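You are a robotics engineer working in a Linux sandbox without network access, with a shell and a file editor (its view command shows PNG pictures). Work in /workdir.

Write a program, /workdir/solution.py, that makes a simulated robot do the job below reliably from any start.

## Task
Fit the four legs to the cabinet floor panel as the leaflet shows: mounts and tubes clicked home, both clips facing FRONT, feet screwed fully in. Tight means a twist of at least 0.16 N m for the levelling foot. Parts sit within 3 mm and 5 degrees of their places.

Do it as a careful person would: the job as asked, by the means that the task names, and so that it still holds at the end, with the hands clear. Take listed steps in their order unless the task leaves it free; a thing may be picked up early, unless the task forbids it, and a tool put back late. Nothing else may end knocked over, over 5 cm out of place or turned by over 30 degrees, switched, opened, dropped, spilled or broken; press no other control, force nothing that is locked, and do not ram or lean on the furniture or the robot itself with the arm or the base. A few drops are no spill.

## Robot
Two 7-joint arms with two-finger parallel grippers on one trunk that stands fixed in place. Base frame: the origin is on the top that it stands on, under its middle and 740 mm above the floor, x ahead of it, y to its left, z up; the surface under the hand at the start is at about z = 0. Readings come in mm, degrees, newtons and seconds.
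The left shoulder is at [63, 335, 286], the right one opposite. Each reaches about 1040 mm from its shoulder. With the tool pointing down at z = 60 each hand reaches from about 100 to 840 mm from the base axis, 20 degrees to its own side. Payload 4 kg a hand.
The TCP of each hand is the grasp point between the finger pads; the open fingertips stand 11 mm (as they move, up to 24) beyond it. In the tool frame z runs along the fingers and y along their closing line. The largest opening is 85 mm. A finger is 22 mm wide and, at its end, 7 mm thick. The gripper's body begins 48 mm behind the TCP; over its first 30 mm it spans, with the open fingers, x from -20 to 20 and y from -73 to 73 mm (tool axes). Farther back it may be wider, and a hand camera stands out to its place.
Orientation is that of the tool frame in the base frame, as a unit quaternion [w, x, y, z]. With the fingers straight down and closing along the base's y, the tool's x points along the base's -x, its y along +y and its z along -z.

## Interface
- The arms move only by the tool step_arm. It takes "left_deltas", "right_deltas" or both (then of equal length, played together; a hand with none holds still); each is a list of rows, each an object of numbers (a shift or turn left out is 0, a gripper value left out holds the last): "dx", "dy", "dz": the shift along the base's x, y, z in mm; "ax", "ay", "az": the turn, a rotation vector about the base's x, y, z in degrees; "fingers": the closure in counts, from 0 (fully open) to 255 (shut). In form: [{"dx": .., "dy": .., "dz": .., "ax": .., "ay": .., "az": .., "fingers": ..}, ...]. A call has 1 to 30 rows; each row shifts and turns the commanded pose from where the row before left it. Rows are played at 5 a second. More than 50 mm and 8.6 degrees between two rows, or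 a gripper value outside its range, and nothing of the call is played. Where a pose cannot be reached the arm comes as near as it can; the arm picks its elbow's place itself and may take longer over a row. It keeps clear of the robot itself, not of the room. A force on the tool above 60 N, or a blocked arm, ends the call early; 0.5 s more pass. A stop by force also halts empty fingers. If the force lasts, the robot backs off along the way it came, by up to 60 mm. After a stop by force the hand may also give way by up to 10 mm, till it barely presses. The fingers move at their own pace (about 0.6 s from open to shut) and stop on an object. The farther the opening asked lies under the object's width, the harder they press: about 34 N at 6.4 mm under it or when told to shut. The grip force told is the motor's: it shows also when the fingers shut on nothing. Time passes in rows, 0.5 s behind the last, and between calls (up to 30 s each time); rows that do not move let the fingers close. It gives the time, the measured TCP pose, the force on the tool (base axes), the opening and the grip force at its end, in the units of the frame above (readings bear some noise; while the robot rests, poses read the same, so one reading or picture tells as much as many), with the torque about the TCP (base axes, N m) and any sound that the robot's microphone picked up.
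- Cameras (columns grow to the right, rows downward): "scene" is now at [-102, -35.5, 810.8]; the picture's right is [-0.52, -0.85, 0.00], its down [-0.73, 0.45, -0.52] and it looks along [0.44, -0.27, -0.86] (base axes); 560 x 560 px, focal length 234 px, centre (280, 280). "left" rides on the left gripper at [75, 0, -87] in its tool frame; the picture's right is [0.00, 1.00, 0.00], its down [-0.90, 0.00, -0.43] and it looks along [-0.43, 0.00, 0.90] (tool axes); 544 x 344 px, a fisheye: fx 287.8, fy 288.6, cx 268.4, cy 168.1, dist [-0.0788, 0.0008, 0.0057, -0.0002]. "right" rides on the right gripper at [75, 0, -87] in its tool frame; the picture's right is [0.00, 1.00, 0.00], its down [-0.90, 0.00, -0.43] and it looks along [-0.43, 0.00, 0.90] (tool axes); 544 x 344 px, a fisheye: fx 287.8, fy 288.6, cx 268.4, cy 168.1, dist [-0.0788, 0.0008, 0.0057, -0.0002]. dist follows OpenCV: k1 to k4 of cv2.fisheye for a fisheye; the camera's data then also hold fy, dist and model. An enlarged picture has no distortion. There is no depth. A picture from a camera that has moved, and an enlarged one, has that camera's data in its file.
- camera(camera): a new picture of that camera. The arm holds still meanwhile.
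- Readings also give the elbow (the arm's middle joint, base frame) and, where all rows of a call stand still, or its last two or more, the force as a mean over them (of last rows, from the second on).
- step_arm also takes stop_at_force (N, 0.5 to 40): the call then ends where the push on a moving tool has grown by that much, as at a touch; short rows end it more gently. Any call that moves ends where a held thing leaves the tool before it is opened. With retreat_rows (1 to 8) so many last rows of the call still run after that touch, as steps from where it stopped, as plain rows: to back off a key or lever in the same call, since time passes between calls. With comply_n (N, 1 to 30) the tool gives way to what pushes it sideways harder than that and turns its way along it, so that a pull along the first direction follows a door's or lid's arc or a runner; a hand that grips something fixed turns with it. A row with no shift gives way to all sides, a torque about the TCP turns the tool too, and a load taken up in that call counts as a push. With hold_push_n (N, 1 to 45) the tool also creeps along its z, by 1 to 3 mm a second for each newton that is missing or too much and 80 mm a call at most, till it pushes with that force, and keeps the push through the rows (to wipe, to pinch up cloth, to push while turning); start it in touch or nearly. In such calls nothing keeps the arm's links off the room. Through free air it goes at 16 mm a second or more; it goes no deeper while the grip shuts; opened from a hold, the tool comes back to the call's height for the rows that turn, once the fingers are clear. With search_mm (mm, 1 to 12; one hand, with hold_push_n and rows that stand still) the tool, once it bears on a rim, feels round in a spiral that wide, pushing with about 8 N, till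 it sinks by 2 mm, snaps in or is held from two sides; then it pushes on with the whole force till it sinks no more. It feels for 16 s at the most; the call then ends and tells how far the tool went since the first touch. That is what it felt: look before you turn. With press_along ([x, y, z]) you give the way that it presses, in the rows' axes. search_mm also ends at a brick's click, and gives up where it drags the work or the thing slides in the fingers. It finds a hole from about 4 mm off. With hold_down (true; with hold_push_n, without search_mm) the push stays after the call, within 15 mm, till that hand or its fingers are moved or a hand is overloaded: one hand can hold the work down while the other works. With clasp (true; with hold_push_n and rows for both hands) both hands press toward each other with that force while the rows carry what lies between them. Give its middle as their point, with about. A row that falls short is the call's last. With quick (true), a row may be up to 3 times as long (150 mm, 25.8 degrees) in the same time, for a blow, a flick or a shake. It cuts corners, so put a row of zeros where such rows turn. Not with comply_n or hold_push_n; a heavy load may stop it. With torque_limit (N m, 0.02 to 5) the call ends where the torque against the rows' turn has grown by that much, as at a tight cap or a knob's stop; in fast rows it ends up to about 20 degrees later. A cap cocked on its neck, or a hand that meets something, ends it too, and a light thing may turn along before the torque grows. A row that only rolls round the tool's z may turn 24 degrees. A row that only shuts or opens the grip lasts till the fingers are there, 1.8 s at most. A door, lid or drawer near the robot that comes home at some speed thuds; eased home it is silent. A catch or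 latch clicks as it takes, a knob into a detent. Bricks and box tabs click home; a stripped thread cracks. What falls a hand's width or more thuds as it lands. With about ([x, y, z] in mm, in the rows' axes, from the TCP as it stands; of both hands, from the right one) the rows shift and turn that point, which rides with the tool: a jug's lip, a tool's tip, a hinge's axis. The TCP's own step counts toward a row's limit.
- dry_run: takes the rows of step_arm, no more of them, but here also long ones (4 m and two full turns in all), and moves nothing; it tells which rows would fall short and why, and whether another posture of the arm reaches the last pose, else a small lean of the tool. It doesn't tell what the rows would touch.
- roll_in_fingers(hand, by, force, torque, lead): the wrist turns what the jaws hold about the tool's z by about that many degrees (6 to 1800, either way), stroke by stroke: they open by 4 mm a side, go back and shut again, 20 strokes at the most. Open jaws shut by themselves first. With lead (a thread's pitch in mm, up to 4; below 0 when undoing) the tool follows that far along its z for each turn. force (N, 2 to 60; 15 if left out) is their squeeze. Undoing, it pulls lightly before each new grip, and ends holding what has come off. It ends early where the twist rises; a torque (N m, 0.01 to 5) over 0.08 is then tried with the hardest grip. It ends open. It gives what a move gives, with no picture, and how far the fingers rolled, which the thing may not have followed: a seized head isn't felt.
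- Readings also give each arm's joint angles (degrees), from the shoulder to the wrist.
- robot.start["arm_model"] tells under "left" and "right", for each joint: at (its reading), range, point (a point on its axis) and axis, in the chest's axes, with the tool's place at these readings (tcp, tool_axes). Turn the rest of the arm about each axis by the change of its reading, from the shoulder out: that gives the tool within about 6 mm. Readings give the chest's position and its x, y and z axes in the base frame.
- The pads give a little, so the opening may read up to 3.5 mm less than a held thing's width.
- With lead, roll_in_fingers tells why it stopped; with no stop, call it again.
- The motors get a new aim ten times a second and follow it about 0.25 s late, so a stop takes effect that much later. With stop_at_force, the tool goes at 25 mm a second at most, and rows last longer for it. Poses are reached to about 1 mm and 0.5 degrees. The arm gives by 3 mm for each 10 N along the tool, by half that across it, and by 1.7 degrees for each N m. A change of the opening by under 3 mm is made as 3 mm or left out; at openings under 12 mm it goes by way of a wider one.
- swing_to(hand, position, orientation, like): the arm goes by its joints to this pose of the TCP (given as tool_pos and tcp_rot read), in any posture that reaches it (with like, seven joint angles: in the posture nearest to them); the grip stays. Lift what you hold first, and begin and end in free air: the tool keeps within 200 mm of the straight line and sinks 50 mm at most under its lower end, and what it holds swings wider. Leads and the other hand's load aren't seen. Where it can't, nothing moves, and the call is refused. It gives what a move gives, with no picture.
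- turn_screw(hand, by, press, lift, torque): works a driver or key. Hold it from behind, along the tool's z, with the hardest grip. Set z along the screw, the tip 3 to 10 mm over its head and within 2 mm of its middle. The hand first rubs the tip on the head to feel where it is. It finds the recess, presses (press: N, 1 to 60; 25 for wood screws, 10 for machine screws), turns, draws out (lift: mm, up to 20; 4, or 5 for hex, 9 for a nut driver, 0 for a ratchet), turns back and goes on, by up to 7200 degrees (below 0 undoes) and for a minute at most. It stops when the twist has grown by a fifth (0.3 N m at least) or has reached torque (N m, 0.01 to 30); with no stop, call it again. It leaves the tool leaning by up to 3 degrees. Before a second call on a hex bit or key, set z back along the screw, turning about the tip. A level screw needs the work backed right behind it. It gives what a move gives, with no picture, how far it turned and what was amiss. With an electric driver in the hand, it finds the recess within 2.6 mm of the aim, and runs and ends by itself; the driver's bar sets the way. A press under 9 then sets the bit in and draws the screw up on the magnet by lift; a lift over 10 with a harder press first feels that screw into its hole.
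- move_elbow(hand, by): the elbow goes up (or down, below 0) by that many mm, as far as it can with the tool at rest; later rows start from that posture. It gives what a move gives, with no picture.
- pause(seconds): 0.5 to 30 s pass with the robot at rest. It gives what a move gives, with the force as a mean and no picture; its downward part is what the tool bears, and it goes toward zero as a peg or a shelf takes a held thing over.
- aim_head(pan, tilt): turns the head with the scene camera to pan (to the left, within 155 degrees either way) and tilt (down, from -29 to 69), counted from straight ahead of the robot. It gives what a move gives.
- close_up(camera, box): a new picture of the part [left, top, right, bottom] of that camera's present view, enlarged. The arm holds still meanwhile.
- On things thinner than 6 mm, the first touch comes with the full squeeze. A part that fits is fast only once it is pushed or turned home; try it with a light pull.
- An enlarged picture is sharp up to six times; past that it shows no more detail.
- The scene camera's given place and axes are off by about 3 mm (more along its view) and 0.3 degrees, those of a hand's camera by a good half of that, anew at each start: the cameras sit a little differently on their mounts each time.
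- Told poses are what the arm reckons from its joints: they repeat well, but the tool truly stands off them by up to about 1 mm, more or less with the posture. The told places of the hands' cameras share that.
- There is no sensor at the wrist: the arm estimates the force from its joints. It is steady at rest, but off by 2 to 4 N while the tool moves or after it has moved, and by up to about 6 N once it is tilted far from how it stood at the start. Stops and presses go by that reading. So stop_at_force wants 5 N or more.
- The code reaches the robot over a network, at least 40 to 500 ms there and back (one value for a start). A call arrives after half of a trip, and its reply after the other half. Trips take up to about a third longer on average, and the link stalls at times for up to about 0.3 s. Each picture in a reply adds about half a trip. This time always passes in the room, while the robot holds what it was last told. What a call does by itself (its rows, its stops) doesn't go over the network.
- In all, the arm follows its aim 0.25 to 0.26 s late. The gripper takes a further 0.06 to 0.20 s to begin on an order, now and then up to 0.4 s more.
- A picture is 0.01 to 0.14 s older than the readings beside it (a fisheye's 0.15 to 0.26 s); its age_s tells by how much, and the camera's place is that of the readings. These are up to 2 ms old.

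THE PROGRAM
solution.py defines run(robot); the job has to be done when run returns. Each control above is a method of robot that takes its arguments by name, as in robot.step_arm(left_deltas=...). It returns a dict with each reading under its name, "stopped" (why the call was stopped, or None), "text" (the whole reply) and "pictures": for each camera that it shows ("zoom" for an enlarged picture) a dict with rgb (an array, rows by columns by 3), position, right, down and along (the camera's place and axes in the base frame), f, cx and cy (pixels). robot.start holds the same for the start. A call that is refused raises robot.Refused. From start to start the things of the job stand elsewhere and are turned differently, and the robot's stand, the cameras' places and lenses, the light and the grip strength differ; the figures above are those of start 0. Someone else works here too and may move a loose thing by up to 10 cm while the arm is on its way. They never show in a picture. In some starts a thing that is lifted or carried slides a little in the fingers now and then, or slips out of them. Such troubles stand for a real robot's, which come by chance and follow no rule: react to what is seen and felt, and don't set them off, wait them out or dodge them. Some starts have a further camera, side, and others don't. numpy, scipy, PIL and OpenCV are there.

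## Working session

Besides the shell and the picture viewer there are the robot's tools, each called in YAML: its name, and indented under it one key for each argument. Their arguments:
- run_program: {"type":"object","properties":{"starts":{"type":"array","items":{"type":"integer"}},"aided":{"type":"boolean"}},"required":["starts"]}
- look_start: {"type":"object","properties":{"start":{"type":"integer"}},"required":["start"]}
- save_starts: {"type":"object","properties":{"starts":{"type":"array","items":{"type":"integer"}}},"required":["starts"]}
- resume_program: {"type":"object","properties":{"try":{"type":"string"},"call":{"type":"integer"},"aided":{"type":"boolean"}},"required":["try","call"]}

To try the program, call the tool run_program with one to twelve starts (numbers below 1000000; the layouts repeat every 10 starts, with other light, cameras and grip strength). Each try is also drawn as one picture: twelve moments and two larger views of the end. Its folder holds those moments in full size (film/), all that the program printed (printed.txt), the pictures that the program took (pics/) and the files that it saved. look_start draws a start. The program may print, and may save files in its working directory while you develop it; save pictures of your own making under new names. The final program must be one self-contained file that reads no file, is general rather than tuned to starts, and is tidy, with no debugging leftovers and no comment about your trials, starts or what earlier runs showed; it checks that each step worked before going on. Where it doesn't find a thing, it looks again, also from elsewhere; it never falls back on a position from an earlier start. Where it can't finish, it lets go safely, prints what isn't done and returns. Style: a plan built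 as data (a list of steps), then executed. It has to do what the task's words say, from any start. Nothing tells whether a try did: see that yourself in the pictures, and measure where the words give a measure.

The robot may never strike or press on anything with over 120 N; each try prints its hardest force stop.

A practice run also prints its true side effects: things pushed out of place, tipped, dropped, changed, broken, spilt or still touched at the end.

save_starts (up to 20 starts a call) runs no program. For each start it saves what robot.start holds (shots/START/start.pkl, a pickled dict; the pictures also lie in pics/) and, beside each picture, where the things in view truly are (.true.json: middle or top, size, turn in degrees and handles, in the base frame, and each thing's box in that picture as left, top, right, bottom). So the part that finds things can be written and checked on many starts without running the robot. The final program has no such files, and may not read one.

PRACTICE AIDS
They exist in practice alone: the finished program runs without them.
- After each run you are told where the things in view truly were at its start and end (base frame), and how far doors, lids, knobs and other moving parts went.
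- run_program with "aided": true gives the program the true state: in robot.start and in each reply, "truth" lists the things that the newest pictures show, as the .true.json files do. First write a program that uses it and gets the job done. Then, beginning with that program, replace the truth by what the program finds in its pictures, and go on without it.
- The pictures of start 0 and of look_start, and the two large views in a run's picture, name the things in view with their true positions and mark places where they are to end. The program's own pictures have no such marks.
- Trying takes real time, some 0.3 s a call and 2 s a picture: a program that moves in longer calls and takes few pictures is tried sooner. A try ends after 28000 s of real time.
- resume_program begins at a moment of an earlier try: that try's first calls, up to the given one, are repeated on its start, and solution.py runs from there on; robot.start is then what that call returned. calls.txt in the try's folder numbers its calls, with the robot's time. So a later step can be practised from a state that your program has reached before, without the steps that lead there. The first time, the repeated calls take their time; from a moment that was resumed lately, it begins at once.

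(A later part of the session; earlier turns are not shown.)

run_program:
  starts: [20,21,23,24,25,27,29]
  aided: true

```text
start 20: the program ran to its end; ended at 464 s after 212 calls; force stops 0; side effects: none; picture: runs/044_start20/film.png
truly, at the start (base frame, mm): toe kick clip middle [449.0, -89.0, 14.0], turned -73.0 degrees; toe kick clip middle [540.0, -42.0, 14.0], turned -130.0 degrees; leg mount middle [299.0, -49.0, 28.0], turned 25.0 degrees; leg tube middle [439.0, -572.0, 55.0], turned -91.0 degrees; levelling foot middle [570.0, -625.0, 22.0], turned -86.0 degrees; leg mount middle [266.0, 24.0, 28.0], turned 25.0 degrees; leg tube middle [359.0, -570.0, 55.0], turned -91.0 degrees; levelling foot middle [20.0, -577.0, 22.0], turned 55.0 degrees; leg mount middle [195.0, -96.0, 28.0], turned 25.0 degrees; leg tube middle [279.0, -569.0, 55.0], turned -91.0 degrees; levelling foot middle [277.0, -649.0, 30.0], turned -91.0 degrees; leg mount middle [162.0, -24.0, 28.0], turned 25.0 degrees; leg tube middle [199.0, -567.0, 55.0], turned -91.0 degrees; levelling foot middle [108.0, -489.0, 22.0], turned -23.0 degrees; drilled board middle [231.0, -36.0, 10.0], turned -65.0 degrees; drilled block middle [318.0, -609.0, 15.0], turned -91.0 degrees
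truly, at the end (base frame, mm): toe kick clip middle [449.0, -89.0, 14.0], turned -73.0 degrees; toe kick clip middle [540.0, -42.0, 14.0], turned -130.0 degrees; leg mount middle [406.0, -426.0, 28.0], turned -90.0 degrees; leg tube middle [406.0, -236.0, 73.0], turned -89.0 degrees; levelling foot middle [570.0, -625.0, 22.0], turned -86.0 degrees; leg mount middle [406.0, -236.0, 28.0], turned -90.0 degrees; leg tube middle [406.0, -426.0, 73.0], turned -89.0 degrees; levelling foot middle [20.0, -577.0, 22.0], turned 55.0 degrees; leg mount middle [246.0, -426.0, 28.0], turned 90.0 degrees; leg tube middle [257.0, -525.0, 17.0], turned -92.0 degrees; levelling foot middle [277.0, -649.0, 30.0], turned -91.0 degrees; leg mount middle [246.0, -236.0, 28.0], turned 90.0 degrees; leg tube middle [246.0, -236.0, 73.0], turned 1.0 degrees; levelling foot middle [108.0, -489.0, 22.0], turned -23.0 degrees; leaflet middle [604.0, 553.0, 133.0], turned -90.0 degrees; drilled block middle [318.0, -609.0, 15.0], turned -91.0 degrees
> mount lift [200. -94.  71.]
click the front right mount home: the mount slipped out of the fingers
> tube way [ 345. -486.  201.]
click the back left tube home: the tube slipped out of the fingers
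click the back left tube home: the tube cannot be reached
click the front right tube home: the tube cannot be reached
Not done: click the front right tube home; slide t
sim 464 real 319 calls 212 sssstsss

start 21: the program ran to its end; ended at 2610 s after 1292 calls; force stops 0; side effects: none; picture: runs/044_start21/film.png
truly, at the start (base frame, mm): toe kick clip middle [443.0, 50.0, 14.0], turned -88.0 degrees; toe kick clip middle [567.0, 94.0, 14.0], turned -99.0 degrees; leg mount middle [338.0, 97.0, 28.0], turned 32.0 degrees; leg tube middle [479.0, -389.0, 55.0], turned -85.0 degrees; levelling foot middle [568.0, -456.0, 22.0], turned 107.0 degrees; leg mount middle [296.0, 165.0, 28.0], turned 32.0 degrees; leg tube middle [399.0, -397.0, 55.0], turned -85.0 degrees; levelling foot middle [407.0, -477.0, 30.0], turned -85.0 degrees; leg mount middle [241.0, 37.0, 28.0], turned 32.0 degrees; leg tube middle [319.0, -404.0, 55.0], turned -85.0 degrees; levelling foot middle [327.0, -484.0, 30.0], turned -85.0 degrees; leg mount middle [199.0, 105.0, 28.0], turned 32.0 degrees; leg tube middle [240.0, -412.0, 55.0], turned -85.0 degrees; levelling foot middle [123.0, -470.0, 22.0], turned 44.0 degrees; drilled board middle [268.0, 101.0, 10.0], turned -58.0 degrees; cabinet floor panel middle [370.0, -180.0, 10.0], turned -90.0 degrees
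truly, at the end (base frame, mm): toe kick clip middle [292.0, -85.0, 62.0], turned -89.0 degrees; toe kick clip middle [292.0, -274.0, 62.0], turned -91.0 degrees; leg mount middle [297.0, -274.0, 28.0], turned -90.0 degrees; leg tube middle [456.0, -84.0, 73.0], turned -92.0 degrees; levelling foot middle [456.0, -274.0, 119.0], turned 158.0 degrees; leg mount middle [456.0, -274.0, 28.0], turned -90.0 degrees; leg tube middle [456.0, -274.0, 73.0], turned -92.0 degrees; levelling foot middle [456.0, -84.0, 119.0], turned -26.0 degrees; leg mount middle [456.0, -84.0, 28.0], turned -90.0 degrees; leg tube middle [296.0, -84.0, 73.0], turned -1.0 degrees; levelling foot middle [296.0, -84.0, 119.0], turned -12.0 degrees; leg mount middle [296.0, -84.0, 28.0], turned 90.0 degrees; leg tube middle [297.0, -274.0, 73.0], turned 88.0 degrees; levelling foot middle [297.0, -274.0, 119.0], turned 142.0 degrees; beaded slat middle [245.0, 388.0, 15.0], turned -89.0 degrees; beaded slat middle [315.0, 386.0, 15.0], turned -91.0 degrees
> mount way [249.  -8. 114.]
click the front left mount home: the mount slipped out of the fingers
click the front left mount home: the fingers missed the mount
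click the front left mount home: the mount had to be laid down another way
> tube way [ 274. -296.  160.]
click the front right tube home: the tube slipped out of the fingers
click the front right tube home: the tube had to be laid down another way
> clip way [391.  30. 117.]
slide the front left clip on: the clip slipped out of the fingers
> clip err -25
> foot way [ 381. -343.  138.]
set the back right foot in: the foot slipped out of the fingers
set the front right foot in: the clip had to be turned to FRONT
set the front right foot in: the foot was not where it had been seen
All four legs are fitted.
sim 2610 real 1408 calls 1292 ssssssstsps

start 23: the program ran to its end; ended at 2028 s after 1202 calls; force stops 0; side effects: none; picture: runs/044_start23/film.png
truly, at the start (base frame, mm): toe kick clip middle [368.0, 25.0, 14.0], turned -92.0 degrees; toe kick clip middle [479.0, 79.0, 14.0], turned -83.0 degrees; leg mount middle [260.0, 24.0, 28.0], turned 14.0 degrees; leg tube middle [439.0, -442.0, 55.0], turned -88.0 degrees; levelling foot middle [118.0, -430.0, 22.0], turned 83.0 degrees; leg mount middle [240.0, 102.0, 28.0], turned 14.0 degrees; leg tube middle [359.0, -445.0, 55.0], turned -88.0 degrees; levelling foot middle [571.0, -541.0, 22.0], turned 175.0 degrees; leg mount middle [149.0, -4.0, 28.0], turned 14.0 degrees; leg tube middle [279.0, -448.0, 55.0], turned -88.0 degrees; levelling foot middle [99.0, -525.0, 22.0], turned 123.0 degrees; leg mount middle [129.0, 73.0, 28.0], turned 14.0 degrees; leg tube middle [199.0, -450.0, 55.0], turned -88.0 degrees; levelling foot middle [425.0, -565.0, 22.0], turned -26.0 degrees; drilled board middle [195.0, 49.0, 10.0], turned -76.0 degrees; cabinet floor panel middle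 [320.0, -230.0, 10.0], turned -90.0 degrees
truly, at the end (base frame, mm): toe kick clip middle [241.0, -325.0, 62.0], turned -89.0 degrees; toe kick clip middle [242.0, -134.0, 63.0], turned -91.0 degrees; leg mount middle [247.0, -324.0, 28.0], turned -90.0 degrees; leg tube middle [406.0, -134.0, 73.0], turned -92.0 degrees; levelling foot middle [247.0, -324.0, 119.0], turned 141.0 degrees; leg mount middle [406.0, -324.0, 29.0], turned -90.0 degrees; leg tube middle [406.0, -324.0, 74.0], turned -92.0 degrees; levelling foot middle [406.0, -134.0, 119.0], turned -136.0 degrees; leg mount middle [406.0, -134.0, 28.0], turned -90.0 degrees; leg tube middle [246.0, -134.0, 74.0], turned -3.0 degrees; levelling foot middle [246.0, -134.0, 120.0], turned -126.0 degrees; leg mount middle [246.0, -134.0, 29.0], turned 89.0 degrees; leg tube middle [247.0, -324.0, 73.0], turned -2.0 degrees; levelling foot middle [406.0, -324.0, 120.0], turned 3.0 degrees; beaded slat middle [265.0, 336.0, 15.0], turned -91.0 degrees; beaded slat middle [335.0, 338.0, 15.0], turned -89.0 degrees
> mount lift [258.  31.  91.]
click the front right mount home: the mount slipped out of the fingers
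> tube lift [ 438. -443.  125.]
click the back left tube home: the tube slipped out of the fingers
> clip err -25
> clip way [ 332. -247.  160.]
slide the front right clip on: the clip slipped out of the fingers
> foot way [ 333. -338.  155.]
set the front left foot in: the foot slipped out of the fingers
set the front left foot in: the fingers missed the foot
set the front right foot in: the clip had to be turned to FRONT
All four legs are fitted.
sim 2028 real 1180 calls 1202 sssssssspp

start 24: the program ran to its end; ended at 840 s after 382 calls; force stops 0; side effects: none; picture: runs/044_start24/film.png
truly, at the start (base frame, mm): toe kick clip middle [382.0, -143.0, 14.0], turned -96.0 degrees; toe kick clip middle [482.0, -86.0, 14.0], turned -99.0 degrees; leg mount middle [288.0, -129.0, 28.0], turned 4.0 degrees; leg tube middle [409.0, -622.0, 55.0], turned -93.0 degrees; levelling foot middle [404.0, -702.0, 30.0], turned -93.0 degrees; leg mount middle [282.0, -49.0, 28.0], turned 4.0 degrees; leg tube middle [329.0, -617.0, 55.0], turned -93.0 degrees; levelling foot middle [-1.0, -607.0, 22.0], turned 75.0 degrees; leg mount middle [174.0, -137.0, 28.0], turned 4.0 degrees; leg tube middle [249.0, -613.0, 55.0], turned -93.0 degrees; levelling foot middle [91.0, -638.0, 22.0], turned -178.0 degrees; leg mount middle [168.0, -57.0, 28.0], turned 4.0 degrees; leg tube middle [169.0, -608.0, 55.0], turned -93.0 degrees; levelling foot middle [18.0, -439.0, 22.0], turned -1.0 degrees; drilled block middle [287.0, -655.0, 15.0], turned -93.0 degrees; drilled board middle [228.0, -93.0, 10.0], turned -86.0 degrees
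truly, at the end (base frame, mm): toe kick clip middle [191.0, -287.0, 62.0], turned -89.0 degrees; toe kick clip middle [272.0, -287.0, 33.0], turned -120.0 degrees; leg mount middle [196.0, -286.0, 28.0], turned 90.0 degrees; leg tube middle [356.0, -476.0, 73.0], turned -90.0 degrees; levelling foot middle [404.0, -702.0, 30.0], turned -93.0 degrees; leg mount middle [356.0, -476.0, 28.0], turned -90.0 degrees; leg tube middle [196.0, -286.0, 73.0], turned -89.0 degrees; levelling foot middle [-1.0, -607.0, 22.0], turned 75.0 degrees; leg mount middle [196.0, -476.0, 28.0], turned -90.0 degrees; leg tube middle [356.0, -286.0, 73.0], turned 0.0 degrees; levelling foot middle [91.0, -638.0, 22.0], turned -178.0 degrees; leg mount middle [356.0, -286.0, 28.0], turned -90.0 degrees; leg tube middle [196.0, -476.0, 73.0], turned -1.0 degrees; levelling foot middle [18.0, -439.0, 22.0], turned -1.0 degrees; leaflet middle [554.0, 503.0, 133.0], turned -90.0 degrees; drilled block middle [287.0, -655.0, 15.0], turned -93.0 degrees
> mount way [ 354. -277.  116.]
click the back left mount home: the mount slipped out of the fingers
> tube way [ 175. -578.  204.]
click the front right tube home: the tube slipped out of the fingers
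slide the front left clip on: the clip did not go home
> clip err -8
> clip way [ 280. -447.  250.]
slide the front right clip on: the clip slipped out of the fingers
slide the front right clip on: the clip had to be laid down another way
slide the front right clip on: swing_to was refused: it found no way there; nothing moved
Not done: slide the front right clip on; set the b
sim 840 real 485 calls 371 sssssssspst

start 25: the program ran to its end; ended at 6850 s after 2750 calls; force stops 0; side effects: cl foot on the floor; picture: runs/044_start25/film.png
truly, at the start (base frame, mm): toe kick clip middle [456.0, 72.0, 14.0], turned -113.0 degrees; toe kick clip middle [383.0, 143.0, 14.0], turned -86.0 degrees; leg mount middle [229.0, 88.0, 28.0], turned 1.0 degrees; leg tube middle [454.0, -359.0, 55.0], turned -91.0 degrees; levelling foot middle [575.0, -414.0, 22.0], turned 121.0 degrees; leg mount middle [228.0, 168.0, 28.0], turned 1.0 degrees; leg tube middle [374.0, -358.0, 55.0], turned -91.0 degrees; levelling foot middle [373.0, -480.0, 22.0], turned -106.0 degrees; leg mount middle [115.0, 87.0, 28.0], turned 1.0 degrees; leg tube middle [294.0, -356.0, 55.0], turned -91.0 degrees; levelling foot middle [138.0, -186.0, 22.0], turned 87.0 degrees; leg mount middle [114.0, 167.0, 28.0], turned 1.0 degrees; leg tube middle [214.0, -355.0, 55.0], turned -91.0 degrees; levelling foot middle [74.0, -455.0, 22.0], turned 129.0 degrees; leaflet middle [604.0, -130.0, 133.0], turned -90.0 degrees; cabinet floor panel middle [320.0, -130.0, 10.0], turned -90.0 degrees
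truly, at the end (base frame, mm): toe kick clip middle [242.0, -35.0, 62.0], turned -90.0 degrees; toe kick clip middle [242.0, -225.0, 62.0], turned -89.0 degrees; leg mount middle [407.0, -224.0, 28.0], turned -90.0 degrees; leg tube middle [407.0, -224.0, 73.0], turned -92.0 degrees; levelling foot middle [407.0, -34.0, 119.0], turned 164.0 degrees; leg mount middle [407.0, -34.0, 28.0], turned -90.0 degrees; leg tube middle [247.0, -34.0, 73.0], turned -2.0 degrees; levelling foot middle [513.0, -640.0, -718.0], turned 99.0 degrees; leg mount middle [247.0, -34.0, 28.0], turned 90.0 degrees; leg tube middle [247.0, -224.0, 73.0], turned 0.0 degrees; levelling foot middle [247.0, -34.0, 119.0], turned 100.0 degrees; leg mount middle [247.0, -224.0, 28.0], turned 90.0 degrees; leg tube middle [407.0, -34.0, 73.0], turned -92.0 degrees; levelling foot middle [407.0, -224.0, 119.0], turned -177.0 degrees; beaded slat middle [265.0, 436.0, 15.0], turned -91.0 degrees; beaded slat middle [335.0, 438.0, 15.0], turned -89.0 degrees
truly, parts that move: sander pad turns from 0 (shut) to 360 (open) degrees: -0 at the start, -0 to -0 on the way, -0 at the end
> mount lift [229.  89.  69.]
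click the back right mount home: the mount slipped out of the fingers
click the front right mount home: the mount slipped out of the fingers
> tube way [ 280. -253.  161.]
click the front right tube home: the tube slipped out of the fingers
click the front right tube home: the tube had to be laid down another way
click the front right tube home: swing_to was refused: it found no way there; nothing moved
> clip lift [458.  70.  69.]
slide the front left clip on: the clip slipped out of the fingers
> clip err -25
> foot lift [  74. -465.   70.]
set the back right foot in: the foot slipped out of the fingers
set the front left foot in: the foot slipped out of the fingers
set the front right foot in: the clip had to be turned to FRONT
set the front right foot in: no foot was found
Not done: set the front right foot in; screw the f
sim 6850 real 3974 calls 2748 ssssssstst

start 27: the program ran to its end; ended at 2233 s after 1245 calls; force stops 0; side effects: none; picture: runs/044_start27/film.png
truly, at the start (base frame, mm): toe kick clip middle [452.0, -99.0, 14.0], turned -72.0 degrees; toe kick clip middle [459.0, -4.0, 14.0], turned -116.0 degrees; leg mount middle [345.0, -85.0, 28.0], turned 2.0 degrees; leg tube middle [449.0, -555.0, 55.0], turned -93.0 degrees; levelling foot middle [557.0, -594.0, 22.0], turned -124.0 degrees; leg mount middle [342.0, -5.0, 28.0], turned 2.0 degrees; leg tube middle [369.0, -551.0, 55.0], turned -93.0 degrees; levelling foot middle [58.0, -569.0, 22.0], turned -65.0 degrees; leg mount middle [231.0, -90.0, 28.0], turned 2.0 degrees; leg tube middle [289.0, -547.0, 55.0], turned -93.0 degrees; levelling foot middle [119.0, -655.0, 22.0], turned -158.0 degrees; leg mount middle [228.0, -10.0, 28.0], turned 2.0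 degrees; leg tube middle [210.0, -543.0, 55.0], turned -93.0 degrees; levelling foot middle [80.0, -463.0, 22.0], turned 180.0 degrees; drilled block middle [327.0, -589.0, 15.0], turned -93.0 degrees; leaflet middle [597.0, -315.0, 133.0], turned -89.0 degrees
truly, at the end (base frame, mm): toe kick clip middle [242.0, -234.0, 63.0], turned -90.0 degrees; toe kick clip middle [241.0, -425.0, 62.0], turned -90.0 degrees; leg mount middle [406.0, -235.0, 28.0], turned -91.0 degrees; leg tube middle [407.0, -425.0, 73.0], turned -92.0 degrees; levelling foot middle [406.0, -235.0, 119.0], turned -25.0 degrees; leg mount middle [407.0, -425.0, 28.0], turned -90.0 degrees; leg tube middle [406.0, -235.0, 73.0], turned -2.0 degrees; levelling foot middle [247.0, -425.0, 118.0], turned -7.0 degrees; leg mount middle [247.0, -235.0, 29.0], turned 89.0 degrees; leg tube middle [247.0, -235.0, 74.0], turned -3.0 degrees; levelling foot middle [407.0, -425.0, 118.0], turned -99.0 degrees; leg mount middle [247.0, -425.0, 28.0], turned -91.0 degrees; leg tube middle [247.0, -425.0, 73.0], turned -93.0 degrees; levelling foot middle [247.0, -235.0, 120.0], turned -78.0 degrees; leaflet middle [603.0, 553.0, 133.0], turned -90.0 degrees; drilled block middle [327.0, -589.0, 15.0], turned -93.0 degrees
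> mount lift [231. -90.  77.]
click the front left mount home: the mount slipped out of the fingers
> tube way [ 212. -545.  181.]
click the front right tube home: the tube slipped out of the fingers
> clip way [ 255. -232.  198.]
slide the front left clip on: the clip slipped out of the fingers
> clip err -8
> foot way [ 398. -240.  212.]
set the back left foot in: the foot slipped out of the fingers
set the back left foot in: the foot had to be laid down another way
set the front right foot in: the clip had to be turned to FRONT
All four legs are fitted.
sim 2233 real 1307 calls 1245 ssssssssttpps

start 29: the program ran to its end; ended at 1930 s after 1134 calls; force stops 0; side effects: none; picture: runs/044_start29/film.png
truly, at the start (base frame, mm): toe kick clip middle [398.0, -269.0, 14.0], turned -96.0 degrees; toe kick clip middle [464.0, -186.0, 14.0], turned -77.0 degrees; leg mount middle [238.0, -237.0, 28.0], turned -6.0 degrees; leg tube middle [390.0, -702.0, 55.0], turned -90.0 degrees; levelling foot middle [495.0, -775.0, 22.0], turned -43.0 degrees; leg mount middle [246.0, -157.0, 28.0], turned -6.0 degrees; leg tube middle [310.0, -702.0, 55.0], turned -90.0 degrees; levelling foot middle [71.0, -468.0, 22.0], turned -124.0 degrees; leg mount middle [125.0, -225.0, 28.0], turned -6.0 degrees; leg tube middle [230.0, -702.0, 55.0], turned -90.0 degrees; levelling foot middle [-3.0, -640.0, 22.0], turned -100.0 degrees; leg mount middle [133.0, -146.0, 28.0], turned -6.0 degrees; leg tube middle [150.0, -702.0, 55.0], turned -90.0 degrees; levelling foot middle [31.0, -772.0, 22.0], turned 102.0 degrees; cup hinge middle [431.0, 38.0, 42.0], turned -93.0 degrees; drilled block middle [270.0, -742.0, 15.0], turned -90.0 degrees
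truly, at the end (base frame, mm): toe kick clip middle [192.0, -576.0, 62.0], turned -90.0 degrees; toe kick clip middle [191.0, -386.0, 62.0], turned -90.0 degrees; leg mount middle [357.0, -576.0, 28.0], turned -90.0 degrees; leg tube middle [357.0, -386.0, 73.0], turned -2.0 degrees; levelling foot middle [357.0, -576.0, 119.0], turned -45.0 degrees; leg mount middle [357.0, -386.0, 28.0], turned -90.0 degrees; leg tube middle [197.0, -576.0, 73.0], turned -2.0 degrees; levelling foot middle [197.0, -385.0, 119.0], turned -61.0 degrees; leg mount middle [197.0, -385.0, 28.0], turned -91.0 degrees; leg tube middle [357.0, -576.0, 73.0], turned -92.0 degrees; levelling foot middle [197.0, -576.0, 119.0], turned -58.0 degrees; leg mount middle [197.0, -576.0, 28.0], turned -90.0 degrees; leg tube middle [197.0, -385.0, 73.0], turned -92.0 degrees; levelling foot middle [357.0, -386.0, 119.0], turned 120.0 degrees; leaflet middle [554.0, 403.0, 133.0], turned -90.0 degrees; drilled block middle [270.0, -742.0, 15.0], turned -90.0 degrees
> mount way [ 263. -247.  162.]
click the back right mount home: the mount slipped out of the fingers
> tube way [ 234. -362.  159.]
click the front left tube home: the tube slipped out of the fingers
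slide the front right clip on: the fingers missed the clip
> clip err -8
> foot way [ 340. -365.  192.]
set the back left foot in: the foot slipped out of the fingers
set the back left foot in: the fingers missed the foot
set the back left foot in: the foot had to be laid down another way
set the front right foot in: the clip had to be turned to FRONT
All four legs are fitted.
sim 1930 real 1152 calls 1134 ssssssss
```

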